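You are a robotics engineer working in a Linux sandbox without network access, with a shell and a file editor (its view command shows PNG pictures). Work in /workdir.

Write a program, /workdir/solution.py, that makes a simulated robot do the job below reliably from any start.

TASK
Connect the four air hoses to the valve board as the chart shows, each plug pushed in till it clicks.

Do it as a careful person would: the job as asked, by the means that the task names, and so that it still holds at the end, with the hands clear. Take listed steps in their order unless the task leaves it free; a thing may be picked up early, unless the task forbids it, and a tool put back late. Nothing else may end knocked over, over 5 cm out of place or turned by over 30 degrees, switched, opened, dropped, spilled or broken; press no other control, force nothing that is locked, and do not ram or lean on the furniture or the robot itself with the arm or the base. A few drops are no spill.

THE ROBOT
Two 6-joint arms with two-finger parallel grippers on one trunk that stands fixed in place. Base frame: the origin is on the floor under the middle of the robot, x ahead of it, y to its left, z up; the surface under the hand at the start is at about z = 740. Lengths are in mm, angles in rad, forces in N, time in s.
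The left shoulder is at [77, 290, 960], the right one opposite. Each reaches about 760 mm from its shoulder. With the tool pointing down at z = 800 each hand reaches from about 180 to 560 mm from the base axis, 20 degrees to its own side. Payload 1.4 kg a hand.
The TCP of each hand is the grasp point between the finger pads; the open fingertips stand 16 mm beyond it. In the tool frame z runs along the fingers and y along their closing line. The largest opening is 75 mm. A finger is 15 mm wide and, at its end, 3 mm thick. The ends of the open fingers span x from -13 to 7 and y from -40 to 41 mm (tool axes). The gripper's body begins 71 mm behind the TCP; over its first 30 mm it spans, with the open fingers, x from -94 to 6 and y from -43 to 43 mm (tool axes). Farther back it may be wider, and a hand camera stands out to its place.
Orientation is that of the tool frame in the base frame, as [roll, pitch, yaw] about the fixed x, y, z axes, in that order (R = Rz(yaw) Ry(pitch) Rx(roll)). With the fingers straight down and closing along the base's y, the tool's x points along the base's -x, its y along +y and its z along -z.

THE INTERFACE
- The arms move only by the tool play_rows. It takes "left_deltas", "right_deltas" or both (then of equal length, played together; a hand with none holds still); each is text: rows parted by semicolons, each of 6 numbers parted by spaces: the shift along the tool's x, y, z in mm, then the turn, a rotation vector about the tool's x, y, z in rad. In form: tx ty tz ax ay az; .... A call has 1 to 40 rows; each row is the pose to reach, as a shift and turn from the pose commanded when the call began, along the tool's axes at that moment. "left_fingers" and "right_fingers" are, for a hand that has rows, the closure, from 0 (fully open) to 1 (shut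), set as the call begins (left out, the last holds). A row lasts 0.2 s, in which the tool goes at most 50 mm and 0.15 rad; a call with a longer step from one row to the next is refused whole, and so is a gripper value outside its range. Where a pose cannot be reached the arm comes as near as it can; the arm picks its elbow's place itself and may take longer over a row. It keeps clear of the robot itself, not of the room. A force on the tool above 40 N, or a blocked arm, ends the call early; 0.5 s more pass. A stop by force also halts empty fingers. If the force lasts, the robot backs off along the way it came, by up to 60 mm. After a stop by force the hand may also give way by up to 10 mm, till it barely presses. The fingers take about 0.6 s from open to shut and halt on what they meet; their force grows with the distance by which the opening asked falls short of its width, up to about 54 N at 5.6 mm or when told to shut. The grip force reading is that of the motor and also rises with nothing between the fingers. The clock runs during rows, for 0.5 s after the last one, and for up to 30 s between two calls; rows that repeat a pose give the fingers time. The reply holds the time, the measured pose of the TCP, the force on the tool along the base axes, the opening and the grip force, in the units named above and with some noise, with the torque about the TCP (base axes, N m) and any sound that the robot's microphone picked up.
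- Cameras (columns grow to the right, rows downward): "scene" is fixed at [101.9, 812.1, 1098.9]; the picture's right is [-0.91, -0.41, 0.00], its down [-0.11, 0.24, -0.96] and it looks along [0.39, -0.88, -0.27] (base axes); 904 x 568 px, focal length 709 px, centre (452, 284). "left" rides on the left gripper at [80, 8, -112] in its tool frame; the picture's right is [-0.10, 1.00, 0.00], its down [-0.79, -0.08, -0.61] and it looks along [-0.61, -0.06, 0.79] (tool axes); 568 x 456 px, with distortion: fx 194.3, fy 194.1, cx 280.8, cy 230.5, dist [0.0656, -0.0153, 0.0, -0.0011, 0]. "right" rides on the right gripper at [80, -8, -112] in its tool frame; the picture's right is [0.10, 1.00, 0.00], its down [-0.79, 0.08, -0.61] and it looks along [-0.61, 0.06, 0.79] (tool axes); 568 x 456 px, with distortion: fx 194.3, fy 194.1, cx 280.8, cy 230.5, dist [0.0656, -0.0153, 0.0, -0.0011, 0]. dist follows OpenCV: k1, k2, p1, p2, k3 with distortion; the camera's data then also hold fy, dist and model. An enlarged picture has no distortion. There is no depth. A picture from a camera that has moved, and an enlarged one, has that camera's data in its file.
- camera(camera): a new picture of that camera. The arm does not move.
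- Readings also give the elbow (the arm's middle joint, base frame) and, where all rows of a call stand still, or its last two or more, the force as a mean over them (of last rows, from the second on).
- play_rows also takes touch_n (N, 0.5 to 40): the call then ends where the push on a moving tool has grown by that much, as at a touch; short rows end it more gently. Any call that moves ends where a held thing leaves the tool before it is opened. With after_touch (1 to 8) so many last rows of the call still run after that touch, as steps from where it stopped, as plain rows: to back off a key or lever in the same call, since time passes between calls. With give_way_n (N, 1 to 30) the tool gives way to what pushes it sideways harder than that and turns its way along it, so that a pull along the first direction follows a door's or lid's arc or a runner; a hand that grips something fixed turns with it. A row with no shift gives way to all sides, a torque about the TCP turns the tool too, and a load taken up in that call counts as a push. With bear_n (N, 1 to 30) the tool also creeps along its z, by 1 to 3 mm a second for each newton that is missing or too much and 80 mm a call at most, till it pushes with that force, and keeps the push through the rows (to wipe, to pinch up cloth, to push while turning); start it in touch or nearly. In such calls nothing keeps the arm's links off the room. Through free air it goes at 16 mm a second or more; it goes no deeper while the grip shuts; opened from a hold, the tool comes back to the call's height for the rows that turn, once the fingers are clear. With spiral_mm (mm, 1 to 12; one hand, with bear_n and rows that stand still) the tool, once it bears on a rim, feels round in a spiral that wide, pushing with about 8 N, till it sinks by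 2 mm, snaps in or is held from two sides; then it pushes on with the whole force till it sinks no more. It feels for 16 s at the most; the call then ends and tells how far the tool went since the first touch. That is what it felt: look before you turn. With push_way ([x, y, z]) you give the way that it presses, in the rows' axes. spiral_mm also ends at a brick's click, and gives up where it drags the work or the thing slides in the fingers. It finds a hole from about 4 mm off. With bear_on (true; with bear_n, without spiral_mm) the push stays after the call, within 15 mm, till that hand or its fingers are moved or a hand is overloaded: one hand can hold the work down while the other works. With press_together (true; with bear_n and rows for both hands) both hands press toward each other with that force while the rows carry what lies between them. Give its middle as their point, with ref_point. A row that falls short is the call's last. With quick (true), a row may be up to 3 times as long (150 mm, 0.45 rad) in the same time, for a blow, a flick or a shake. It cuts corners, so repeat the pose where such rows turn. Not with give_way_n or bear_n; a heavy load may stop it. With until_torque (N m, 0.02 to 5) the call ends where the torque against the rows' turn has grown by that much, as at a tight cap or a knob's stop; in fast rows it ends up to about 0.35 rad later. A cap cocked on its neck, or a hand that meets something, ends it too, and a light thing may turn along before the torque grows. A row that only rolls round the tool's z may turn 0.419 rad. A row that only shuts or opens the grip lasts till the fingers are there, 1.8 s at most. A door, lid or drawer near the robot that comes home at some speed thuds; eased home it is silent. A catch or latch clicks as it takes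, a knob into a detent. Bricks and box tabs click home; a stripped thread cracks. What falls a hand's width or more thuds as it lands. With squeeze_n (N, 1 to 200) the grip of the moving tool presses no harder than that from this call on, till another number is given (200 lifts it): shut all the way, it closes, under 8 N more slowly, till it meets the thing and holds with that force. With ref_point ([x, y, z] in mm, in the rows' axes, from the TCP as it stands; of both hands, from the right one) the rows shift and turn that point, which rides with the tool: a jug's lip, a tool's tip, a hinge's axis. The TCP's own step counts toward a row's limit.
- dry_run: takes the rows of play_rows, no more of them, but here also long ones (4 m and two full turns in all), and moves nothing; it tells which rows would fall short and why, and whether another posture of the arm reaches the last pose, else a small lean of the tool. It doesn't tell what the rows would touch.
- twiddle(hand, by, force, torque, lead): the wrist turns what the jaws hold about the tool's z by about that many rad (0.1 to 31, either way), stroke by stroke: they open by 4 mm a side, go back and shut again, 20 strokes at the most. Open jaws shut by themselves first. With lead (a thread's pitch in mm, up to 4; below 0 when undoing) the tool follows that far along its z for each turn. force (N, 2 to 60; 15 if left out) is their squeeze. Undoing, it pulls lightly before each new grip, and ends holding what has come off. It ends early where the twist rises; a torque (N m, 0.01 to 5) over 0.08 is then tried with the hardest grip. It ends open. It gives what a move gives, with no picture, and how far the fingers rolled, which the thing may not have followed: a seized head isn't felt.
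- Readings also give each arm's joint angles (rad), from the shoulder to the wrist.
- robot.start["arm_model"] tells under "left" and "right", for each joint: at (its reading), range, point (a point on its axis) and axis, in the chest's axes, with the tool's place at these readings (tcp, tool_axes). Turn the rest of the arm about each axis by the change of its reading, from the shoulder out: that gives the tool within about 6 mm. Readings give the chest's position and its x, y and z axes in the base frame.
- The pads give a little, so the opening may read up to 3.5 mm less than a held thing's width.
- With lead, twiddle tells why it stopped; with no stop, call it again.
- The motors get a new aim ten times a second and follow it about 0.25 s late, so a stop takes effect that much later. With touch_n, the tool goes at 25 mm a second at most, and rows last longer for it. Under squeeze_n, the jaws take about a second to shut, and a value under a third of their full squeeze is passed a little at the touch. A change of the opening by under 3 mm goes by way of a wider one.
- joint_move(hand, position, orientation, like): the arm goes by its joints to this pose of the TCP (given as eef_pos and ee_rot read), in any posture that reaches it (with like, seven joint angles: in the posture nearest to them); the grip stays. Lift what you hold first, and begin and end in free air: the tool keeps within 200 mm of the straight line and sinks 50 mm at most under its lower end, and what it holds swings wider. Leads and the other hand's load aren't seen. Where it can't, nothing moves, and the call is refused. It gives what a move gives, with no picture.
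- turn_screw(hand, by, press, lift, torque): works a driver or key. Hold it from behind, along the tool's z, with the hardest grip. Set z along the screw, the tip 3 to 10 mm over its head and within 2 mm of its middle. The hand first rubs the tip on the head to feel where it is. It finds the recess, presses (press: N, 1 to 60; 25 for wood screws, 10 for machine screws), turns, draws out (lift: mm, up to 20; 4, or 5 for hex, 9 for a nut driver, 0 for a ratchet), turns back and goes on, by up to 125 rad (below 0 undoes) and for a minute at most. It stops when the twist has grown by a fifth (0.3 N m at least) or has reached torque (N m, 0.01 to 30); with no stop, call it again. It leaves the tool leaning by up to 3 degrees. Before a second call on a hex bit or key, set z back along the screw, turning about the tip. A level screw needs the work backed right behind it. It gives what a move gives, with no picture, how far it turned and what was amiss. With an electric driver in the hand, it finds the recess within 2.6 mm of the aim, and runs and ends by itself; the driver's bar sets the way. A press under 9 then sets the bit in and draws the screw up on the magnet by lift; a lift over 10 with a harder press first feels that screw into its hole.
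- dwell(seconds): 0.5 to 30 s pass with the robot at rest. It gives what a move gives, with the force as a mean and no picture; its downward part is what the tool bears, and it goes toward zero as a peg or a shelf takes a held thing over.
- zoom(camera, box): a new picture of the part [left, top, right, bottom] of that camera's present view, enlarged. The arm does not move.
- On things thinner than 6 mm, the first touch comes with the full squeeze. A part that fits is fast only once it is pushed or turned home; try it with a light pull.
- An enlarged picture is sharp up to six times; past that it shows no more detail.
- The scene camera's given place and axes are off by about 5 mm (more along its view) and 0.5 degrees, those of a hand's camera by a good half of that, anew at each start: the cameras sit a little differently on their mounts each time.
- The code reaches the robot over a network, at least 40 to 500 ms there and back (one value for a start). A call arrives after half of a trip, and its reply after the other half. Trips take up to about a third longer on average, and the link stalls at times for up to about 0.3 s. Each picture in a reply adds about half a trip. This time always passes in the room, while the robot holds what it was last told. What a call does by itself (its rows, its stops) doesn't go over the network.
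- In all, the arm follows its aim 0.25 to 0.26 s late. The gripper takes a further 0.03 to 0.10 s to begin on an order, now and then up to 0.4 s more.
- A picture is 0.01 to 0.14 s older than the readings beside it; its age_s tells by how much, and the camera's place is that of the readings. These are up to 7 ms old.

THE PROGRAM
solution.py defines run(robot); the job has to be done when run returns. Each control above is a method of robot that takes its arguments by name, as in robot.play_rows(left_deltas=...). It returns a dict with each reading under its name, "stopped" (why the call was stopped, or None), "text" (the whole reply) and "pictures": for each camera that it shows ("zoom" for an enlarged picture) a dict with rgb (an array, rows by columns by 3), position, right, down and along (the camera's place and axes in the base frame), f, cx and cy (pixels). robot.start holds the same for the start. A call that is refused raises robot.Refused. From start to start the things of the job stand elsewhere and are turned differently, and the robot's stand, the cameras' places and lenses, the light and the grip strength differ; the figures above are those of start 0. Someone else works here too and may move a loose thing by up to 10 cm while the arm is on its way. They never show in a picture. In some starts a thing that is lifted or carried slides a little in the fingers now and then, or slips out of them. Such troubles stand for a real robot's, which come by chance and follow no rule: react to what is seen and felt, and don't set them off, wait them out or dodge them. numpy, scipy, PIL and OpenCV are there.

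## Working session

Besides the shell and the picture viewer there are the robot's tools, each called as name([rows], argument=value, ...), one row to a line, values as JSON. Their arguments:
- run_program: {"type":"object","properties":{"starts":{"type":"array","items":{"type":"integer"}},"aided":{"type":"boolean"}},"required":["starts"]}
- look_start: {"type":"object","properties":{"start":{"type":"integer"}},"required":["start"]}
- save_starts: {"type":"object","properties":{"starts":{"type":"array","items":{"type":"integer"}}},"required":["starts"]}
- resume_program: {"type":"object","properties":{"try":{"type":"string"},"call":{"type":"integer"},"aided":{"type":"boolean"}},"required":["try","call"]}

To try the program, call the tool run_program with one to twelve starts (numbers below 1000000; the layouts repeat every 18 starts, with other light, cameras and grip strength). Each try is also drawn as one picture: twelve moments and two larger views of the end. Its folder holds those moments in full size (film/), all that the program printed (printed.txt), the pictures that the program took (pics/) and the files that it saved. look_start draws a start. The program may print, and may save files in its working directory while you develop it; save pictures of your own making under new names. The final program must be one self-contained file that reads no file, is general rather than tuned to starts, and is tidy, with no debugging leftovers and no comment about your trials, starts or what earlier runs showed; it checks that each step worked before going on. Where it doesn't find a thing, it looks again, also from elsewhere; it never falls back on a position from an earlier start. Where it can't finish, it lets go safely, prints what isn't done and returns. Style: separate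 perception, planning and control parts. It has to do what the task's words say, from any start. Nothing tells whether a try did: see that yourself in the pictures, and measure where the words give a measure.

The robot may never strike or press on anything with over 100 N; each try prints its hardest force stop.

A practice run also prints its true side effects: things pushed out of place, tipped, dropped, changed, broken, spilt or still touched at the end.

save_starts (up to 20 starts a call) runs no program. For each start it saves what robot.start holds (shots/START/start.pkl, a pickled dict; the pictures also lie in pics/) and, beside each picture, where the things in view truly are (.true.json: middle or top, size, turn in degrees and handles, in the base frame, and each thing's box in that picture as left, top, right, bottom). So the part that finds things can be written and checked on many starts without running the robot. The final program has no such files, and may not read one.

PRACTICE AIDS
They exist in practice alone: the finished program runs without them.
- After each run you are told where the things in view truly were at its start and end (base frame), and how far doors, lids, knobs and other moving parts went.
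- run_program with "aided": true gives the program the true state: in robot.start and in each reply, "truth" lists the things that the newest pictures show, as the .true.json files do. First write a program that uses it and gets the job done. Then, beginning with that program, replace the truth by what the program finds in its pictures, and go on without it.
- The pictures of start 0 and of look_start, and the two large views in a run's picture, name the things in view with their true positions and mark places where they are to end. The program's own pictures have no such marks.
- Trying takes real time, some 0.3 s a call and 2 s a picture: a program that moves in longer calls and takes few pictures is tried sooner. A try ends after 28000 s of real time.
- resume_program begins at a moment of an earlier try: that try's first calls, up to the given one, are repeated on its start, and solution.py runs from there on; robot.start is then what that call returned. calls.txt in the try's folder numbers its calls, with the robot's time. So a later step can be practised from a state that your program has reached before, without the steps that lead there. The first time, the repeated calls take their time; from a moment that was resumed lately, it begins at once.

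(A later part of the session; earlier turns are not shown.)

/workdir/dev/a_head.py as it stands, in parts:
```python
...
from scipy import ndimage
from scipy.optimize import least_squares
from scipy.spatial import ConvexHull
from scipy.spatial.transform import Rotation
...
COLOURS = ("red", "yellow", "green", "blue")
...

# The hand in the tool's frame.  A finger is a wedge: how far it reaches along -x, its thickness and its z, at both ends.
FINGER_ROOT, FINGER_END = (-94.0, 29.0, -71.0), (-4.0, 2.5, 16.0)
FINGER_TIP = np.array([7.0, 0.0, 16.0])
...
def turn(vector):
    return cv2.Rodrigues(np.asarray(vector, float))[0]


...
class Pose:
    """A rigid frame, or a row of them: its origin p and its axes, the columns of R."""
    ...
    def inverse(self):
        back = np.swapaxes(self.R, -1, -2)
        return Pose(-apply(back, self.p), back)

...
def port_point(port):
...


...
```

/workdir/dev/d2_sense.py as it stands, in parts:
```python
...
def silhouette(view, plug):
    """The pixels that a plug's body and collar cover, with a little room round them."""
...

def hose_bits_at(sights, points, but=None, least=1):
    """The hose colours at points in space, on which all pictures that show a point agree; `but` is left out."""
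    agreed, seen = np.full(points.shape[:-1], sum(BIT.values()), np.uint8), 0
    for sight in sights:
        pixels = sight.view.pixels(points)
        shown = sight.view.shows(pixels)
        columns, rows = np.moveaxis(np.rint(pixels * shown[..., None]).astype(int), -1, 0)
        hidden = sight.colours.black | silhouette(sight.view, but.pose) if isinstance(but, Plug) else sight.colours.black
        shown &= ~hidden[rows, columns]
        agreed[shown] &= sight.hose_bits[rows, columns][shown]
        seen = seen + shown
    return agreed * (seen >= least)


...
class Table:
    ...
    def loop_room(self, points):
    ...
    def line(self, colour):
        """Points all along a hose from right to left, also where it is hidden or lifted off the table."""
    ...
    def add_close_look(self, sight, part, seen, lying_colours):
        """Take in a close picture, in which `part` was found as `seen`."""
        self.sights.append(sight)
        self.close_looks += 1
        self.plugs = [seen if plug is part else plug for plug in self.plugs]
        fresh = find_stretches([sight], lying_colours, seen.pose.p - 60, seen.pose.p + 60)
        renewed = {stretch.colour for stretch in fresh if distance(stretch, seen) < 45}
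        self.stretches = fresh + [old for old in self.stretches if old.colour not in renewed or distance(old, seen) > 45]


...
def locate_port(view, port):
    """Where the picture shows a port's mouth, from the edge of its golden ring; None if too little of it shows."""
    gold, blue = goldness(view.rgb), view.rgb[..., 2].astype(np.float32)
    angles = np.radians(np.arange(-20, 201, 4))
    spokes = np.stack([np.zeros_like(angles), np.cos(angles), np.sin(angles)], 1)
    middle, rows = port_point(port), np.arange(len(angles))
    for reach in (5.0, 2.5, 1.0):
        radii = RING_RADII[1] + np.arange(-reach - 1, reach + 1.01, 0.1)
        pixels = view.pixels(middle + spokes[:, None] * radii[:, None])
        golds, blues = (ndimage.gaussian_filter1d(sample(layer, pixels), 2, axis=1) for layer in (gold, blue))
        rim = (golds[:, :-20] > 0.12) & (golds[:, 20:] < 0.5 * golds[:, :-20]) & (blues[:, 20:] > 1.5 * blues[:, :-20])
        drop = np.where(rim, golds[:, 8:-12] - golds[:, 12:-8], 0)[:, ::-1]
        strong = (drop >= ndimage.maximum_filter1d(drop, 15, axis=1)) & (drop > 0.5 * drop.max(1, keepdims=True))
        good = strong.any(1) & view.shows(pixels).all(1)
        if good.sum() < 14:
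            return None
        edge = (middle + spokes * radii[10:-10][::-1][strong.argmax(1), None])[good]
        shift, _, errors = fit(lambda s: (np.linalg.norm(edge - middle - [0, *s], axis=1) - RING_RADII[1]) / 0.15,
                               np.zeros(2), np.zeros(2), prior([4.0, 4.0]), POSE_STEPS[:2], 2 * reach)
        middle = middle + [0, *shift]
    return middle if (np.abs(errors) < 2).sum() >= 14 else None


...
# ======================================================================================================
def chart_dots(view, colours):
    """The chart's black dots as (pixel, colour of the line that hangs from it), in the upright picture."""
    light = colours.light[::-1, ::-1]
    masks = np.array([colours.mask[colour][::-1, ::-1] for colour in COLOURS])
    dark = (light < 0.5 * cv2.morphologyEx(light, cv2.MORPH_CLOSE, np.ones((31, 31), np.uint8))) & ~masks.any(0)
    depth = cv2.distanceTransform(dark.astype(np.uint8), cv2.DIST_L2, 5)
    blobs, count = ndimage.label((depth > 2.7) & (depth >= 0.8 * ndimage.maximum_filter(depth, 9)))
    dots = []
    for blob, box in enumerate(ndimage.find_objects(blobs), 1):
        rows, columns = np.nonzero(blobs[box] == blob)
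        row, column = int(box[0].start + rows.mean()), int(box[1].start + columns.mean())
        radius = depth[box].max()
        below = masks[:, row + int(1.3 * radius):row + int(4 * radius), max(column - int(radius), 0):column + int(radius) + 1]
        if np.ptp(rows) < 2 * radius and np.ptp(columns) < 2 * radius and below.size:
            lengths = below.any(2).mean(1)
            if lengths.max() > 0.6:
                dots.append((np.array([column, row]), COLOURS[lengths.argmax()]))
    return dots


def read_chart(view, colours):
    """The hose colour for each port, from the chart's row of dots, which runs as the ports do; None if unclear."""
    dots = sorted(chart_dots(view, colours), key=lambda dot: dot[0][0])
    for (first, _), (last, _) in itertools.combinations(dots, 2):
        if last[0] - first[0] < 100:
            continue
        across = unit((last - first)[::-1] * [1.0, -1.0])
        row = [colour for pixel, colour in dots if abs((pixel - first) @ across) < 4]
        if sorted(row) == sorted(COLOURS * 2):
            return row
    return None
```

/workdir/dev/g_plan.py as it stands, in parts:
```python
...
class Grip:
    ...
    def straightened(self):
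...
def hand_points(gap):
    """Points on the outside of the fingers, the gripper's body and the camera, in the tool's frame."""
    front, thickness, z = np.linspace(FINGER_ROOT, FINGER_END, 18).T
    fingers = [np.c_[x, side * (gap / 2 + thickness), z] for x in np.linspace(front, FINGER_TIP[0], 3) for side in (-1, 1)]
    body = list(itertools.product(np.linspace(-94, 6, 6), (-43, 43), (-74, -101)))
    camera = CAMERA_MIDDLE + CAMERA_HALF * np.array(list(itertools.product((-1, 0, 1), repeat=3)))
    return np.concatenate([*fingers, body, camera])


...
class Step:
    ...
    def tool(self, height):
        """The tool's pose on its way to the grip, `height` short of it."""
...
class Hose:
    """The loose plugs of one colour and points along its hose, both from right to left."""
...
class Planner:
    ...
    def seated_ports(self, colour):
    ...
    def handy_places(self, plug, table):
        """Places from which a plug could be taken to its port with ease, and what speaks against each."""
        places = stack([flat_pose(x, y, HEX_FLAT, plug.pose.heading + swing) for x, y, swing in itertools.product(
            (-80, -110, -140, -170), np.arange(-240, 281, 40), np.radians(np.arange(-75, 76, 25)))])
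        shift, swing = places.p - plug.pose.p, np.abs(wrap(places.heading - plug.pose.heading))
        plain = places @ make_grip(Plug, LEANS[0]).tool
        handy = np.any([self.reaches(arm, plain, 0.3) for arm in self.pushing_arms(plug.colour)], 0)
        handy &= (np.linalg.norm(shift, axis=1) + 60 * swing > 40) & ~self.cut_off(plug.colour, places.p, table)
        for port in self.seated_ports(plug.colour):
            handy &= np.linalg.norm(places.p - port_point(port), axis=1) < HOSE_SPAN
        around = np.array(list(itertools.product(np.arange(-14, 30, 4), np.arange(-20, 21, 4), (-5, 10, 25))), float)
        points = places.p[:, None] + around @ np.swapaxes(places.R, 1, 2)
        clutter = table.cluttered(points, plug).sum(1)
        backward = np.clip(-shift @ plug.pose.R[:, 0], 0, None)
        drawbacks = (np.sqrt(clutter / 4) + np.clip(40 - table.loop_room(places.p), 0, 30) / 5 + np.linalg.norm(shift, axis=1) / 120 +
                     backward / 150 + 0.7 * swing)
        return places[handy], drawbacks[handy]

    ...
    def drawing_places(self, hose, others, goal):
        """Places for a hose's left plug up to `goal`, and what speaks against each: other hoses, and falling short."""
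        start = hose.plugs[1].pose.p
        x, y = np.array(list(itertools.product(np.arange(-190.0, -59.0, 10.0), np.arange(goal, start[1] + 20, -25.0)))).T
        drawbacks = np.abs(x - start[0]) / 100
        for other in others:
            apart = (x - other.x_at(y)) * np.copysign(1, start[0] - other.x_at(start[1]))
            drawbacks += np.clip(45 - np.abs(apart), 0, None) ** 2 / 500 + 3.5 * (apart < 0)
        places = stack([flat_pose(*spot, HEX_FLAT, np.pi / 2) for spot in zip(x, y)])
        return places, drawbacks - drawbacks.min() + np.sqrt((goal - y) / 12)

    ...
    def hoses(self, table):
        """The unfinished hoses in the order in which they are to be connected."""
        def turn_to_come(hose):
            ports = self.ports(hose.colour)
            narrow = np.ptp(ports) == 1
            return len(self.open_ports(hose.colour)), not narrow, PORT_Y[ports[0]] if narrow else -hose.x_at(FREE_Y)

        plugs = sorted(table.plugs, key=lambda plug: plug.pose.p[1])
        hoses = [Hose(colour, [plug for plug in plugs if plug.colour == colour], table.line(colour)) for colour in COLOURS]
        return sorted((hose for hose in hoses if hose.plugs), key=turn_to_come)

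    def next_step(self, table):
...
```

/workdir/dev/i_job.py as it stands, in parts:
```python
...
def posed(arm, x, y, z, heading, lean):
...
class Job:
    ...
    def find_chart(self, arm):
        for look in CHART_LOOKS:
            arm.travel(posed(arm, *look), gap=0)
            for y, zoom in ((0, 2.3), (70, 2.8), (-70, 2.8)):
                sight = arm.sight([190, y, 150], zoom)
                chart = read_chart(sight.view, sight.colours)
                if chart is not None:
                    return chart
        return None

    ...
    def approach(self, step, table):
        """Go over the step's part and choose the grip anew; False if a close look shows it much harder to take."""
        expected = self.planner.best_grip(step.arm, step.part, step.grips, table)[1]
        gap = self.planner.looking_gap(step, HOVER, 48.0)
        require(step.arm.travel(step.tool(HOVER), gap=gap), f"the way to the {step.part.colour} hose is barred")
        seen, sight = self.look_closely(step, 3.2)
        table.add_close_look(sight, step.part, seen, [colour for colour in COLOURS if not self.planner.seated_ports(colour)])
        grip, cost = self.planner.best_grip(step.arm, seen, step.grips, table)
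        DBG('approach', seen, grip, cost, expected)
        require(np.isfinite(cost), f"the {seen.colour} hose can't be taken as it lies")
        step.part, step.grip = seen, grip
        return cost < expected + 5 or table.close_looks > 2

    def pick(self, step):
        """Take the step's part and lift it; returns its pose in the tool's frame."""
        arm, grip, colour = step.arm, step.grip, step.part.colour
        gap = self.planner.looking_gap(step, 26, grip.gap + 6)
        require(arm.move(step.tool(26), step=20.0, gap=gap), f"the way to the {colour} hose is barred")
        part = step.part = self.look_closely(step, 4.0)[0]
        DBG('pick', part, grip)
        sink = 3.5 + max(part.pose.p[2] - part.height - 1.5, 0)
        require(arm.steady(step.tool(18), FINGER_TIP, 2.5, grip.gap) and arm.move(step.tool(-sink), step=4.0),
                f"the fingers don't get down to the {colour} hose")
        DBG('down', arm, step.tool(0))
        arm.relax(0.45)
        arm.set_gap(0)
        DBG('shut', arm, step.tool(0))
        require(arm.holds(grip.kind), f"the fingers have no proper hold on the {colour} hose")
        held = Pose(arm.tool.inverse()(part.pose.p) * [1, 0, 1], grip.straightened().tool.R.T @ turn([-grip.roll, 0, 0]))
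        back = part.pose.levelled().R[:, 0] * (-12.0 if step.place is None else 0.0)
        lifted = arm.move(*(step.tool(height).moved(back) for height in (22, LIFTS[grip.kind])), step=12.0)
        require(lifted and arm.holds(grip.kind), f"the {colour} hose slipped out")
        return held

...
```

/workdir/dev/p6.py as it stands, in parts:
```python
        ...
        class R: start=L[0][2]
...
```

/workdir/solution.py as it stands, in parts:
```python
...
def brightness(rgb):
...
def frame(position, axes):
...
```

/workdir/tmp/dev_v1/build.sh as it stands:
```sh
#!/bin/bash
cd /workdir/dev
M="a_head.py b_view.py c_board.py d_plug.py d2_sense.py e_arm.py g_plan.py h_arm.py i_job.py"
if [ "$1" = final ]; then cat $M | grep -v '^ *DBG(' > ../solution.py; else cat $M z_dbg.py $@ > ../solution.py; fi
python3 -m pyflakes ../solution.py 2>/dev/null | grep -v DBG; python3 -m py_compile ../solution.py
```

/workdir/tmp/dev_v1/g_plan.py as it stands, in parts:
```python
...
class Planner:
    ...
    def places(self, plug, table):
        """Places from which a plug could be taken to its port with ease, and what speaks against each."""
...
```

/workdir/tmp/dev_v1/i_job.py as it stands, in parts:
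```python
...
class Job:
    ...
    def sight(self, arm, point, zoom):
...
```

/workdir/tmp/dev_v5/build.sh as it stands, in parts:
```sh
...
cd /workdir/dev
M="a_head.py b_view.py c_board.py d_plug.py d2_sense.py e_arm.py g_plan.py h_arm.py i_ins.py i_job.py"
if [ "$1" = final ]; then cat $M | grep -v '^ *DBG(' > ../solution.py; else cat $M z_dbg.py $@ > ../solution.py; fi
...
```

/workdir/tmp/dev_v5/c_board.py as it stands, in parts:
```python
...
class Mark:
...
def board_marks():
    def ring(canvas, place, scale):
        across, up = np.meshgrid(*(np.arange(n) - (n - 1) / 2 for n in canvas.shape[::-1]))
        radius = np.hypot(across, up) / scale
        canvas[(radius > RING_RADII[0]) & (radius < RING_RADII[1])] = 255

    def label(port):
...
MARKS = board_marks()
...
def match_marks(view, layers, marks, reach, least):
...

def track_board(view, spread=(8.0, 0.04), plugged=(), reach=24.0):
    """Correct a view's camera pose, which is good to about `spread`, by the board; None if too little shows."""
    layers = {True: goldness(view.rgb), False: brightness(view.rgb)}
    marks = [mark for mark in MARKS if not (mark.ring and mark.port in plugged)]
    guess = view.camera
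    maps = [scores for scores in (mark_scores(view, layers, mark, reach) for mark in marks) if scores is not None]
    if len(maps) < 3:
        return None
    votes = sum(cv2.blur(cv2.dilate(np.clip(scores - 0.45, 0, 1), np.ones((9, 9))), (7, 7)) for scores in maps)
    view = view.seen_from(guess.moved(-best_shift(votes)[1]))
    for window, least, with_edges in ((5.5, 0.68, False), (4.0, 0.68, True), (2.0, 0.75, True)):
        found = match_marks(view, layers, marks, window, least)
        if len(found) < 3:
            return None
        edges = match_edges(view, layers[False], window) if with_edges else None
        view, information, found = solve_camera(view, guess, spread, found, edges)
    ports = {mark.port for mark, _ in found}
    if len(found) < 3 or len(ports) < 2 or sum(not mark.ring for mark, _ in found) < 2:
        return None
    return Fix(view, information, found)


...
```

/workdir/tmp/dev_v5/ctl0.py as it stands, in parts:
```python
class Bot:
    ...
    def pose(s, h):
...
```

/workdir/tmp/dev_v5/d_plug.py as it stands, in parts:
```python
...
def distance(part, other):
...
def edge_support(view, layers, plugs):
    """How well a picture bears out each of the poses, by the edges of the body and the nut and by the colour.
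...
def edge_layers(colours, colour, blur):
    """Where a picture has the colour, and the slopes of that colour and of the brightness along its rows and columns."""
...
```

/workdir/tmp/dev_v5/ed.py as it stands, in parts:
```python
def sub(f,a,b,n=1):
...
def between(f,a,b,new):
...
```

```bash
cd /workdir/dev; cat d_plug.py e_arm.py
```

```text
# ======================================================================================================
# Perception: plugs and hoses
# ======================================================================================================
def table_tint(view):
    """The table's colour in this picture, scaled to a mean of one."""
    x, y = np.meshgrid(np.arange(-190.0, -30.0, 4.0), np.arange(-220.0, 220.0, 4.0))
    pixels = view.pixels(np.stack([x, y, np.zeros_like(x)], -1))
    colours = sample(view.rgb, pixels)[view.shows(pixels)].astype(float)
    tint = np.median(colours[colours.sum(1) >= np.median(colours.sum(1))], axis=0)
    return tint / tint.mean()


class Colours:
    """How strongly each pixel shows each hose colour, with the table taken as grey."""

    def __init__(self, rgb, tint):
        balanced = cv2.GaussianBlur(rgb.astype(np.float32), (0, 0), 0.7) / tint.astype(np.float32)
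        r, g, b = np.moveaxis(balanced, -1, 0)
        self.light = balanced.mean(-1)
        self.strength = {"red": r - np.maximum(g, b), "green": g - np.maximum(r, b), "blue": b - r,
                         "yellow": np.minimum(r, g) - b}
        table = np.percentile(self.light, 80)
        self.black = balanced.max(-1) < 0.3 * table
        top = np.minimum(balanced.max(-1), 0.8 * table) + 12  # what is brighter still is gloss
        self.mask = {"red": self.strength["red"] > 0.38 * top,
                     "green": (self.strength["green"] > 0.14 * top) & (g - r > 0.3 * top),
                     "blue": (self.strength["blue"] > 0.38 * top) & (b > 1.1 * g),
                     "yellow": (self.strength["yellow"] > 0.33 * top) & (r > 0.95 * g)}


@dataclass
class Sight:
    """A picture, its colours, and its pixels per mm at the point that was looked at."""
    view: View
    colours: Colours
    scale: float

    def hose_bits(self):
        """For each pixel, one bit for each hose colour that shows within a millimetre or two."""
        room = np.ones((2 * int(1.0 * self.scale + 1.4) + 1,) * 2, np.uint8)
        return sum(cv2.dilate(self.colours.mask[colour].astype(np.uint8), room) * BIT[colour] for colour in COLOURS)


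@dataclass
class Plug:
    """A plug; its x runs from the middle of its coloured body towards its pin."""
    colour: str
    pose: Pose
    quality: float = 1.0
    radius, height, extent = HEX_CORNER, HEX_FLAT, (-8.0, 16.0)


@dataclass
class Stretch:
    """A short, straight piece of a hose that lies on the table; its x runs along it."""
    colour: str
    pose: Pose
    radius, height, extent = HOSE_RADIUS, HOSE_RADIUS, (-28.0, 28.0)


def distance(part, other):
    return np.linalg.norm(part.pose.p - other.pose.p)


HEXAGON = HEX_CORNER * np.array([[0, np.cos(a), np.sin(a)] for a in np.radians(np.arange(0, 360, 60))])
FACE_NORMALS = (HEXAGON + np.roll(HEXAGON, -1, 0)) / (2 * HEX_FLAT)
PLUG_CORNERS = np.concatenate([HEXAGON + [x, 0, 0] for x in (-BODY_HALF, BODY_HALF, NUT_END)])
BLURS = (0.85, 0.7, 0.55, 0.42, 0.3, 0.22, 0.17, 0.15, 0.14)
SURE_QUALITY = 0.37


def edge_support(view, layers, plugs):
    """How well a picture bears out each of the poses, by the edges of the body and the nut and by the colour.

    `layers` are the picture's colourfulness and its brightness.
    """
    count = len(plugs.p)
    back_turn = np.swapaxes(plugs.R, 1, 2)
    corners = view.pixels(plugs.p[:, None] + PLUG_CORNERS @ back_turn).reshape(count, 3, 6, 2)
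    eye = apply(back_turn, view.camera.p - plugs.p)
    sides, back, front = (np.clip(12 * beyond / np.linalg.norm(eye, axis=1, keepdims=True), 0, 1) for beyond in
                          (eye @ FACE_NORMALS.T - HEX_FLAT, -eye[:, :1] - BODY_HALF, eye[:, :1] - NUT_END))
    weights = np.stack([np.maximum(sides, back), sides, 0.6 * np.maximum(sides, front),
                        0.6 * np.maximum(sides, np.roll(sides, 1, 1))], 1)
    starts = np.concatenate([corners, corners[:, :1]], 1)
    ways = np.concatenate([np.roll(corners, -1, 2), corners[:, 1:2]], 1) - starts
    pixels = starts[..., None, :] + ways[..., None, :] * np.linspace(0.12, 0.88, 5)[:, None]
    ways = (ways / (np.linalg.norm(ways, axis=-1, keepdims=True) + 1e-9))[..., None, None, :]
    slopes = sample(layers[..., 1:], pixels.reshape(count, -1, 2)).reshape(count, 4, 6, 5, 2, 2)
    along = np.linalg.norm((slopes * ways).sum(-1), axis=-1)
    across = np.linalg.norm(slopes[..., 0] * ways[..., 1] - slopes[..., 1] * ways[..., 0], axis=-1)
    edges = np.clip(across - along, 0, None)
    edges = (edges / (edges + 0.03)).mean(-1) - 0.25

    rear, fore, nut = np.moveaxis(pixels[:, :3, :, 2], 1, 0)
    outward, forward = 0.2 * (rear - rear.mean(1, keepdims=True)), 0.5 * (nut - fore)
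    inside, outside, behind, ahead = (sample(layers[..., 0], spots) for spots in
                                      (rear - outward, rear + outward, fore - forward, fore + forward))
    regions = (inside - outside * (1 - sides)) * back + (behind - ahead) * sides
    end_on = np.clip(2 - sides.sum(1), 0, None)
    return (((edges * weights).sum((1, 2)) + 0.6 * regions.sum(1)) /
            (0.6 * weights.sum((1, 2)) + 0.6 * (back + sides).sum(1) + 3 * end_on))


def edge_layers(colours, colour, blur):
    """Where a picture has the colour, and the slopes of that colour and of the brightness along its rows and columns."""
    light = colours.light + 12
    layers = [cv2.GaussianBlur(layer, (0, 0), blur) for layer in
              (np.clip(colours.strength[colour] / light, -0.1, 0.8), 0.5 * np.log(light))]
    slopes = [blur * np.gradient(layer, axis=axis) for layer in layers for axis in (1, 0)]
    return np.dstack([np.clip(layers[0] / 0.3, 0, 1), *slopes])


def search_plug(sight, colour, guess, spread, tries=2500):
    """The plug's pose that a picture bears out best, within `spread` along and about the axes of `guess`.

    A swarm of poses is bred round after round, against ever less blurred edges.
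    """
    def posed(steps):
        return guess @ Pose(steps[:, :3], Rotation.from_euler("xyz", steps[:, 3:]).as_matrix())

    chance, spread = np.random.default_rng(0), np.array(spread)
    steps = spread * chance.uniform(-1, 1, (4 * tries, 6))
    for blur, keep in zip(BLURS, np.geomspace(tries / 8, 10, len(BLURS)).astype(int)):
        support = edge_support(sight.view, edge_layers(sight.colours, colour, max(blur * sight.scale, 0.6)), posed(steps))
        order = np.argsort(0.016 * np.log1p(10 * (steps / spread) ** 2).sum(1) - support)[:keep]
        best, quality = steps[order], support[order[0]]
        a, b, c = best[chance.integers(keep, size=(3, tries))]
        steps = a + chance.random((tries, 1)) * (b - c) + 0.025 * blur * spread * chance.standard_normal((tries, 6))
        steps = np.concatenate([best, np.clip(steps, -1.2 * spread, 1.2 * spread)])
    return Plug(colour, posed(best)[0], quality)


def plug_likeness(view, mask, plugs):
    """How well the coloured pixels fit each of the poses: body and collar coloured, nut and flanks not."""
    body = np.array([(x, y, 0) for x in (-7, 0, 7) for y in (-5, 0, 5)])
    collar = np.array([(-15, 0, 0), (-18, 0, 0), (-22, 0, 0), (-26, 0, 0)])
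    nut = np.array([(19, -4, 0), (19, 4, 0), (24, 0, 0), (29, 0, 0)])
    flanks = np.array([(x, side * y, 0) for x, y in ((-21, 7), (-25, 7), (-4, 14), (5, 14)) for side in (-1, 1)])
    points = np.concatenate([body, collar, nut, flanks])
    weights = np.concatenate([np.full(len(part), weight / len(part)) for part, weight in
                              ((body, 0.5), (collar, 0.5), (nut, -0.5), (flanks, -0.6))])
    pixels = view.pixels(np.array([plug(points) for plug in plugs]))
    return sample(mask.astype(np.float32), pixels) @ weights


def table_grid(low, high, step, z):
    x, y = np.meshgrid(np.arange(low[0], high[0], step), np.arange(low[1], high[1], step), indexing="ij")
    return np.stack([x, y, np.full_like(x, z)], -1)


TABLE_CORNERS = ((-255.0, -298.0), (40.0, 440.0))


def behind_face(points):
    return (points[..., 0] > PLATE_FRONT) & (points[..., 1] < PLATE_HALF + 25)


def lying_plugs(sight, colour):
    """The plugs of a colour that one picture shows lying on the table."""
    view, mask, grid = sight.view, sight.colours.mask[colour], table_grid(*TABLE_CORNERS, 1.0, HEX_FLAT)
    depth = cv2.distanceTransform(sample(mask.astype(np.uint8), view.pixels(grid)), cv2.DIST_L2, 5)
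    blobs, count = ndimage.label(depth > 5.0)
    for blob in range(1, count + 1):
        spots = grid[blobs == blob]
        middle = spots.mean(0)
        if len(spots) > 900 or behind_face(middle):
            continue
        tries = [flat_pose(*(middle + [dx, dy, 0]), heading) for dx in (-3, 0, 3) for dy in (-3, 0, 3)
                 for heading in np.radians(np.arange(0, 360, 7.5))]
        likeness = plug_likeness(view, mask, tries)
        if likeness.max() > 0.5:
            plug = search_plug(sight, colour, tries[likeness.argmax()], (5.0, 4.0, 1.0, 0.1, 0.05, 0.25), 300)
            likeness = plug_likeness(view, mask, [plug.pose])[0]
            if plug.quality > 0.25 and likeness > 0.5:
                yield replace(plug, quality=plug.quality * likeness)
# ======================================================================================================
# The arm's model
# ======================================================================================================
JOINTS = [0, 1, 3, 4, 5, 6]
ELBOW, WRIST_YAW = 2, 4
LEAST_ELBOW = 0.52  # the robot doesn't stretch an arm much farther
STIFFNESS = np.array([80.0, 80.0, 80.0, 10.0, 10.0, 10.0]) * 1000
FRICTION = np.array([7.8, 7.0, 16.0, 14.0, 12.0, 11.5]) / 1000
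FRICTION_UNDER_LOAD = np.array([0, 1.8, 0, 0, 0, 0]) / 1000
FRICTION_BIAS = np.array([-0.5, -2.5, -3.5, 0, 0, 0]) / 1000
LEVER = np.array([1, 1, 1, 200, 200, 200.0])


def read_pose(readings, hand):
    return Pose(np.array(readings[hand + "_eef_pos"], float),
                Rotation.from_euler("xyz", readings[hand + "_ee_rot"]).as_matrix())


def frame(position, axes):
    return Pose(np.array(position, float), Rotation.from_matrix(np.array(axes, float).T).as_matrix())


def camera_pose(picture):
    return frame(picture["position"], [picture["right"], picture["down"], picture["along"]])


class Chain:
    """One arm's joints as the robot describes them, in the base frame."""

    def __init__(self, start, hand):
        model, chest = start["arm_model"][hand], frame(start["chest position"], start["chest axes"])
        self.zero, self.limits = np.array(model["at"])[JOINTS], np.array(model["range"])[JOINTS]
        self.points = chest(np.array(model["point"])[JOINTS])
        self.axes = np.array([unit(chest.R @ axis) for axis in np.array(model["axis"])[JOINTS]])
        self.skews = np.cross(np.eye(3), self.axes[:, None])
        self.tool_at_zero = chest @ frame(model["tcp"], model["tool_axes"])

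    def links(self, q):
        """The tool's pose, and each joint's axis and a point on it; q may hold many postures."""
        angles = (q - self.zero)[..., None, None]
        turns = np.eye(3) + np.sin(angles) * self.skews + (1 - np.cos(angles)) * (self.skews @ self.skews)
        shifts = self.points - apply(turns, self.points)
        poses = list(itertools.accumulate((Pose(shifts[..., i, :], turns[..., i, :, :]) for i in range(6)),
                                          Pose.__matmul__))
        R, p = np.stack([pose.R for pose in poses], -3), np.stack([pose.p for pose in poses], -2)
        return poses[-1] @ self.tool_at_zero, apply(R, self.axes), apply(R, self.points) + p

    def bounds(self, margin):
        """The lowest and highest angles that keep `margin` from the joints' ends and from a stretched arm."""
        low, high = self.limits.T + [[margin], [-margin]]
        low[ELBOW] = LEAST_ELBOW + margin
        return low, high

    def tool(self, q):
        return self.links(q)[0]

    def jacobian(self, q, point=(0, 0, 0)):
        tool, axes, points = self.links(q)
        return np.vstack([np.cross(axes, tool(point) - points).T, axes.T])

    def gravity(self, q):
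        """The weight's torque at each joint in N m, from rough masses of the links."""
        tool, axes, points = self.links(q)
        centres = np.stack([points[..., 0, :], points[..., 1:3, :].mean(-2), points[..., 2:4, :].mean(-2),
                            points[..., 4, :], points[..., 5, :], tool([-35.0, 0, -95])], -2)
        carried = np.triu(np.ones((6, 6))) * [0, 1.4, 1.0, 0.45, 0.4, 0.7]
        moments = carried @ centres - carried.sum(1, keepdims=True) * points
        return (axes * np.cross(moments, [0, 0, -9.81e-3])).sum(-1)

    def solve(self, pose, q, low=-np.inf, high=np.inf):
        """The posture near q and within the bounds that comes nearest to `pose`, and by how many mm it misses."""
        q = np.broadcast_to(q, pose.p.shape[:-1] + (6,))
        for _ in range(25):
            tool, axes, points = self.links(q)
            miss = tool.step_to(pose) * LEVER
            slopes = np.concatenate([np.cross(axes, tool.p[..., None, :] - points), axes], -1) * LEVER
            normal = slopes @ np.swapaxes(slopes, -1, -2) + 30 * np.eye(6)
            change = np.linalg.solve(normal, apply(slopes, miss)[..., None])[..., 0]
            change *= np.minimum(1, 0.5 / (np.abs(change).max(-1, keepdims=True) + 1e-9))
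            before, q = q, np.clip(q + change, low, high)
            if np.abs(q - before).max() < 1e-4:
                break
        return q, np.linalg.norm(miss, axis=-1)

    def friction(self, q):
        """By how much each joint stays behind its aim after moving down, and after moving up."""
        band = FRICTION + FRICTION_UNDER_LOAD * np.abs(self.gravity(q))
        return np.array([-band, band]) + FRICTION_BIAS


class Calibration:
    """Where the tool and its camera truly are in the board's frame at given joint readings.

    It is learnt from pictures of the board: the joints' offsets, their sag and backlash under the arm's weight,
    the camera's seat and the board's place.
    """
    OFFSET, SAG, LASH, SEAT, BOARD = (slice(i, i + 6) for i in range(0, 30, 6))
    MEAN = np.r_[np.zeros(24), 475.0, 0.0, TABLE_Z, np.zeros(3)]
    SIGMA = np.r_[0.015, 0.015, 0.015, 0.05, 0.05, 0.05, 1e-4, 0.002, 0.002, 0.01, 0.01, 0.01, 1e-4, 1e-3, 1e-3,
                  0.004, 0.004, 0.004, 2.5, 2.5, 4.0, 0.006, 0.006, 0.006, 100, 100, 6, 0.01, 0.01, 0.3]
    SCATTER = np.array([0.35, 0.35, 0.35, 0.002, 0.002, 0.002])

    def __init__(self, chain, mount):
        self.chain, self.mount = chain, mount
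        self.values = self.MEAN.copy()
        self.sightings = []

    def joints(self, q, values, torque=None):
        torque = self.chain.gravity(q) if torque is None else torque
        return q + values[self.OFFSET] + values[self.SAG] * torque + values[self.LASH] * np.tanh(torque / 0.1)

    def board(self, values=None):
        place = (self.values if values is None else values)[self.BOARD]
        return Pose(place[:3], turn(place[3:]))

    def seat(self, values=None):
        error = (self.values if values is None else values)[self.SEAT]
        return self.mount @ Pose(error[:3], turn(error[3:]))

    def tool(self, q):
        return self.board().inverse() @ self.chain.tool(self.joints(q, self.values))

    def camera(self, q):
        return self.tool(q) @ self.seat()

    def solve(self, pose, q, margin=0.035):
        """The joint readings near q that bring the tool nearest to `pose`, and by how many mm it misses."""
        low, high = self.chain.bounds(margin)
        for _ in range(2):
            error = self.joints(q, self.values) - q
            true, miss = self.chain.solve(self.board() @ pose, q + error, low + error, high + error)
            q = true - error
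        return q, miss

    def learn(self, q, fix):
        spread = np.linalg.inv(fix.information + prior([300.0] * 3, [1.0] * 3)) + np.diag(self.SCATTER ** 2)
        self.sightings.append((q, fix.view.camera.p, fix.view.camera.R, np.linalg.cholesky(np.linalg.inv(spread)).T))
        q, p, R, weights = (np.array(column) for column in zip(*self.sightings))
        torque = self.chain.gravity(q)

        def residuals(values):
            cameras = self.board(values).inverse() @ self.chain.tool(self.joints(q, values, torque)) @ self.seat(values)
            return apply(weights, Pose(p, R).step_to(cameras)).ravel()

        for scale in ((1e3, 3.0) if len(q) < 6 else (3.0,)):
            self.values = fit(residuals, self.values, self.MEAN, prior(self.SIGMA), self.SIGMA * 2e-3, scale, 6)[0]
```

```bash
cd /workdir/dev; grep -l "doesn't lie where" ../runs/*/printed.txt | tr '\n' ' '; grep -n "plugged" *.py | grep -v "^t_\|^v[0-9]\|^x[0-9]\|^base\|^e[0-9]\|^ctl" | cut -c1-140; python3 - <<'E'
exec(open('ed.py').read())
sub('a_head.py','from scipy.optimize import least_squares\n','')
sub('a_head.py',"# The hand in the tool's frame.  A finger is a wedge: how far it reaches along -x, its thickness and its z, at both ends.","# The hand in the tool's frame.  A finger is a wedge, given at both ends by its reach along -x, its thickness and z.")
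sub('c_board.py','spread=(8.0, 0.04), plugged=(), reach','spread=(8.0, 0.04), reach')
sub('c_board.py','''    marks = [mark for mark in MARKS if not (mark.ring and mark.port in plugged)]
''','')
sub('c_board.py','for mark in marks) if scores is not None]','for mark in MARKS) if scores is not None]')
sub('c_board.py','found = match_marks(view, layers, marks, window, least)','found = match_marks(view, layers, MARKS, window, least)')
sub('c_board.py','def ring(canvas, place, scale):','def ring(canvas, _, scale):')
sub('d_plug.py','"""Where a picture has the colour, and the slopes of that colour and of the brightness along its rows and columns."""','"""Where a picture has the colour, and the slopes of that colour and of the brightness across and down it."""')
sub('d_plug.py','''        support = edge_support(sight.view, edge_layers(sight.colours, colour, max(blur * sight.scale, 0.6)), posed(steps))
''','''        layers = edge_layers(sight.colours, colour, max(blur * sight.scale, 0.6))
        support = edge_support(sight.view, layers, posed(steps))
''')
sub('d_plug.py','''    `layers` are the picture's colourfulness and its brightness.
''','''    `layers` are the picture's edge layers for the plug's colour.
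''')
sub('d2_sense.py','''        hidden = sight.colours.black | silhouette(sight.view, but.pose) if isinstance(but, Plug) else sight.colours.black
''','''        hidden = sight.colours.black | (isinstance(but, Plug) and silhouette(sight.view, but.pose))
''')
sub('d2_sense.py','''        self.stretches = fresh + [old for old in self.stretches if old.colour not in renewed or distance(old, seen) > 45]
''','''        kept = [stretch for stretch in self.stretches if stretch.colour not in renewed or distance(stretch, seen) > 45]
        self.stretches = fresh + kept
''')
sub('d2_sense.py','''        below = masks[:, row + int(1.3 * radius):row + int(4 * radius), max(column - int(radius), 0):column + int(radius) + 1]
''','''        left, right = max(column - int(radius), 0), column + int(radius) + 1
        below = masks[:, row + int(1.3 * radius):row + int(4 * radius), left:right]
''')
sub('d2_sense.py','    middle, rows = port_point(port), np.arange(len(angles))\n','    middle = port_point(port)\n')
sub('d2_sense.py','def chart_dots(view, colours):','def chart_dots(colours):')
sub('d2_sense.py','def read_chart(view, colours):','def read_chart(colours):')
sub('d2_sense.py','chart_dots(view, colours)','chart_dots(colours)')
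sub('d2_sense.py','    blobs, count = ndimage.label((depth > 2.7) & (depth >= 0.8 * ndimage.maximum_filter(depth, 9)))','    blobs = ndimage.label((depth > 2.7) & (depth >= 0.8 * ndimage.maximum_filter(depth, 9)))[0]')
sub('i_job.py','''                sight = arm.sight([190, y, 150], zoom)
                chart = read_chart(sight.view, sight.colours)
''','''                chart = read_chart(arm.sight([190, y, 150], zoom).colours)
''')
sub('g_plan.py','''    fingers = [np.c_[x, side * (gap / 2 + thickness), z] for x in np.linspace(front, FINGER_TIP[0], 3) for side in (-1, 1)]
''','''    fingers = [np.c_[x, side * (gap / 2 + thickness), z]
               for x in np.linspace(front, FINGER_TIP[0], 3) for side in (-1, 1)]
''')
between('g_plan.py','        drawbacks = (np.sqrt(clutter / 4)','        return places[handy]','''        crowding = np.sqrt(clutter / 4) + np.clip(40 - table.loop_room(places.p), 0, 30) / 5
        drawbacks = crowding + np.linalg.norm(shift, axis=1) / 120 + backward / 150 + 0.7 * swing
''')
sub('g_plan.py','''        x, y = np.array(list(itertools.product(np.arange(-190.0, -59.0, 10.0), np.arange(goal, start[1] + 20, -25.0)))).T
''','''        x, y = np.transpose(list(itertools.product(np.arange(-190.0, -59, 10), np.arange(goal, start[1] + 20, -25))))
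''')
sub('g_plan.py','''        hoses = [Hose(colour, [plug for plug in plugs if plug.colour == colour], table.line(colour)) for colour in COLOURS]
''','''        hoses = [Hose(colour, [plug for plug in plugs if plug.colour == colour], table.line(colour))
                 for colour in COLOURS]
''')
sub('i_job.py','''        table.add_close_look(sight, step.part, seen, [colour for colour in COLOURS if not self.planner.seated_ports(colour)])
''','''        loose = [colour for colour in COLOURS if not self.planner.seated_ports(colour)]
        table.add_close_look(sight, step.part, seen, loose)
''')
sub('i_job.py','''        held = Pose(arm.tool.inverse()(part.pose.p) * [1, 0, 1], grip.straightened().tool.R.T @ turn([-grip.roll, 0, 0]))
''','''        axes = grip.straightened().tool.R.T @ turn([-grip.roll, 0, 0])
        held = Pose(arm.tool.inverse()(part.pose.p) * [1, 0, 1], axes)
''')
E
./build.sh final; awk 'length>120' ../solution.py; ./build.sh; python3 p6.py 5 17 | cut -c1-150
```

```text
../runs/025_start41/printed.txt ../runs/026_start78/printed.txt c_board.py:140:def track_board(view, spread=(8.0, 0.04), plugged=(), reach=24.0):
c_board.py:143:    marks = [mark for mark in MARKS if not (mark.ring and mark.port in plugged)]
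p1.py:2:def board_look(arm, zoom=1.7, point=None, plugged=()):
p1.py:6:    fix = track_board(view, plugged=plugged) if len(arm.model.sightings) > 3 else None
pc.py:2:def board_look(arm, zoom=1.7, point=None, plugged=()):
pc.py:6:    fix = track_board(view, plugged=plugged) if len(arm.model.sightings) > 3 else None
5 start69 1.1s right green Plug [-71. -53.] -> L1 grip [38.  0. 16.] gap 32 cost 0.9    ||  right green [-71. -53. 7.] Plug port L1  grip [33. 0. 8.] 
17 start69 12.2s left blue Plug [-110.  292.] -> C2 grip [38.  0.  0.] gap 26 cost 14.3    ||  left blue [-110. 292. 7.] Plug port C2  grip [38. 0. 0.
```

```bash
cd /workdir/dev && ls -la && cat build.sh && wc -l *.py
```

```text
total 416
drwxr-xr-x 2 agent agent  4096 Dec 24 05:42 .
drwxr-xr-x 9 agent agent  4096 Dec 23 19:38 ..
-rw-r--r-- 1 agent agent  5711 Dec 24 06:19 a_head.py
-rw-r--r-- 1 agent agent  2829 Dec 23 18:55 b_view.py
-rw-r--r-- 1 agent agent  2037 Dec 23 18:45 base.py
-rwxr-xr-x 1 agent agent   346 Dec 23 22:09 build.sh
-rw-r--r-- 1 agent agent  9791 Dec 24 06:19 c_board.py
-rw-r--r-- 1 agent agent  2993 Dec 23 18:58 ctl0.py
-rw-r--r-- 1 agent agent 12781 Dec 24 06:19 d2_sense.py
-rw-r--r-- 1 agent agent  9181 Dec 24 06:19 d_plug.py
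-rw-r--r-- 1 agent agent   713 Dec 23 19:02 dbg.py
-rw-r--r-- 1 agent agent  1153 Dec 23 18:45 e1.py
-rw-r--r-- 1 agent agent   988 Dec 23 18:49 e2.py
-rw-r--r-- 1 agent agent  1574 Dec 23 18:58 e3.py
-rw-r--r-- 1 agent agent  7387 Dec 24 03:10 e_arm.py
-rw-r--r-- 1 agent agent   262 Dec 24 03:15 ed.py
-rw-r--r-- 1 agent agent   788 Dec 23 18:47 fit1.py
-rw-r--r-- 1 agent agent   772 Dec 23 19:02 fit2.py
-rw-r--r-- 1 agent agent 25182 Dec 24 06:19 g_plan.py
-rw-r--r-- 1 agent agent  1347 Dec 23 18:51 geo1.py
-rw-r--r-- 1 agent agent  1460 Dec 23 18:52 geo2.py
-rw-r--r-- 1 agent agent  1302 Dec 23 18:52 geo3.py
-rw-r--r-- 1 agent agent   973 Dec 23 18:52 geo4.py
-rw-r--r-- 1 agent agent  1495 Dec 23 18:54 glyph.py
-rw-r--r-- 1 agent agent 10453 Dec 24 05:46 h_arm.py
-rw-r--r-- 1 agent agent  6788 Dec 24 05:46 i_ins.py
-rw-r--r-- 1 agent agent 11022 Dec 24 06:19 i_job.py
-rw-r--r-- 1 agent agent   985 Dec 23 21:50 lay.py
-rw-r--r-- 1 agent agent  2513 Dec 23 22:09 ld.py
-rw-r--r-- 1 agent agent   848 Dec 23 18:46 mont.py
-rw-r--r-- 1 agent agent  3123 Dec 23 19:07 p1.py
-rw-r--r-- 1 agent agent   522 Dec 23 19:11 p2.py
-rw-r--r-- 1 agent agent  3588 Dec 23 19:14 p3.py
-rw-r--r-- 1 agent agent   509 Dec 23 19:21 p4.py
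-rw-r--r-- 1 agent agent   727 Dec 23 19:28 p5.py
-rw-r--r-- 1 agent agent  1765 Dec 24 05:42 p6.py
-rw-r--r-- 1 agent agent  1140 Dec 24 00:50 p7.py
-rw-r--r-- 1 agent agent   989 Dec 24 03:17 p8.py
-rw-r--r-- 1 agent agent   580 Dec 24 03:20 p9.py
-rwxr-xr-x 1 agent agent   456 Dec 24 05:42 pall.sh
-rw-r--r-- 1 agent agent  1528 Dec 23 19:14 pc.py
-rw-r--r-- 1 agent agent  1413 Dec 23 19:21 pr.py
-rw-r--r-- 1 agent agent  1141 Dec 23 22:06 r2.py
-rw-r--r-- 1 agent agent  1460 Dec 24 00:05 r3.py
-rw-r--r-- 1 agent agent   981 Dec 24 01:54 r4.py
-rw-r--r-- 1 agent agent   670 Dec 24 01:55 r5.py
-rw-r--r-- 1 agent agent  1020 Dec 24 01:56 r6.py
-rw-r--r-- 1 agent agent   854 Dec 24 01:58 r7.py
-rw-r--r-- 1 agent agent   988 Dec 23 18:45 reach.py
-rw-r--r-- 1 agent agent   910 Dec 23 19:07 rec.py
-rw-r--r-- 1 agent agent   757 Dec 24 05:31 seat.py
-rw-r--r-- 1 agent agent   488 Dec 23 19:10 show.py
-rw-r--r-- 1 agent agent  1232 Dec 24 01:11 st.py
-rw-r--r-- 1 agent agent  3811 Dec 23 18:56 t_ba.py
-rw-r--r-- 1 agent agent  1742 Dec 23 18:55 t_board.py
-rw-r--r-- 1 agent agent  2092 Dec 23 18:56 t_cal.py
-rw-r--r-- 1 agent agent  1090 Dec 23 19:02 t_plug.py
-rw-r--r-- 1 agent agent   818 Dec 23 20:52 tr.py
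-rw-r--r-- 1 agent agent   908 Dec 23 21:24 v1.py
-rw-r--r-- 1 agent agent  4710 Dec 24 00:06 v10.py
-rw-r--r-- 1 agent agent  2976 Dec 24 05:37 v11.py
-rw-r--r-- 1 agent agent   447 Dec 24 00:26 v12.py
-rw-r--r-- 1 agent agent   806 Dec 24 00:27 v13.py
-rw-r--r-- 1 agent agent  1237 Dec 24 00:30 v14.py
-rw-r--r-- 1 agent agent   761 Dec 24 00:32 v15.py
-rw-r--r-- 1 agent agent   575 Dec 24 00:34 v16.py
-rw-r--r-- 1 agent agent   750 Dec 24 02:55 v17.py
-rw-r--r-- 1 agent agent   776 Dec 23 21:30 v2.py
-rw-r--r-- 1 agent agent  1286 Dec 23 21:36 v3.py
-rw-r--r-- 1 agent agent   511 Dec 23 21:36 v4.py
-rw-r--r-- 1 agent agent  2429 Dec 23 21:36 v5.py
-rw-r--r-- 1 agent agent  1051 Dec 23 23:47 v6.py
-rw-r--r-- 1 agent agent  4557 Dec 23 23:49 v7.py
-rw-r--r-- 1 agent agent  1310 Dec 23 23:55 v8.py
-rw-r--r-- 1 agent agent  1517 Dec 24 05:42 v9.py
-rw-r--r-- 1 agent agent  1325 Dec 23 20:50 x1.py
-rw-r--r-- 1 agent agent  2538 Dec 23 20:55 x2.py
-rw-r--r-- 1 agent agent  1980 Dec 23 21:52 x3.py
-rw-r--r-- 1 agent agent  1502 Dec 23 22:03 x4.py
-rw-r--r-- 1 agent agent  1218 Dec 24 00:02 x5.py
-rw-r--r-- 1 agent agent  3414 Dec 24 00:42 z_dbg.py
-rw-r--r-- 1 agent agent  1496 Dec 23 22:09 z_res.py
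#!/bin/bash
cd /workdir/dev
M="a_head.py b_view.py c_board.py d_plug.py d2_sense.py e_arm.py g_plan.py h_arm.py i_ins.py i_job.py"
if [ "$1" = final ]; then cat $M | grep -v '^ *DBG(' > ../solution.py; else cat $M z_dbg.py $@ > ../solution.py; fi
python3 -m pyflakes ../solution.py 2>/dev/null | grep -v DBG; python3 -m py_compile ../solution.py
   148 a_head.py
    77 b_view.py
    43 base.py
   202 c_board.py
    51 ctl0.py
   241 d2_sense.py
   178 d_plug.py
    12 dbg.py
    23 e1.py
    15 e2.py
    29 e3.py
   148 e_arm.py
     4 ed.py
    17 fit1.py
    13 fit2.py
   439 g_plan.py
    21 geo1.py
    30 geo2.py
    24 geo3.py
    15 geo4.py
    28 glyph.py
   212 h_arm.py
   140 i_ins.py
   224 i_job.py
    16 lay.py
    37 ld.py
    21 mont.py
    46 p1.py
    11 p2.py
    57 p3.py
     9 p4.py
    11 p5.py
    26 p6.py
    16 p7.py
    15 p8.py
     7 p9.py
    23 pc.py
    18 pr.py
    17 r2.py
    20 r3.py
    13 r4.py
    10 r5.py
    18 r6.py
    14 r7.py
    23 reach.py
    17 rec.py
    15 seat.py
    11 show.py
    20 st.py
    67 t_ba.py
    28 t_board.py
    32 t_cal.py
    21 t_plug.py
    14 tr.py
    13 v1.py
    59 v10.py
    42 v11.py
     8 v12.py
    11 v13.py
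    16 v14.py
    14 v15.py
     7 v16.py
    12 v17.py
    11 v2.py
    18 v3.py
     8 v4.py
    33 v5.py
    15 v6.py
    65 v7.py
    17 v8.py
    21 v9.py
    21 x1.py
    35 x2.py
    29 x3.py
    22 x4.py
    21 x5.py
    55 z_dbg.py
    23 z_res.py
  3563 total
```

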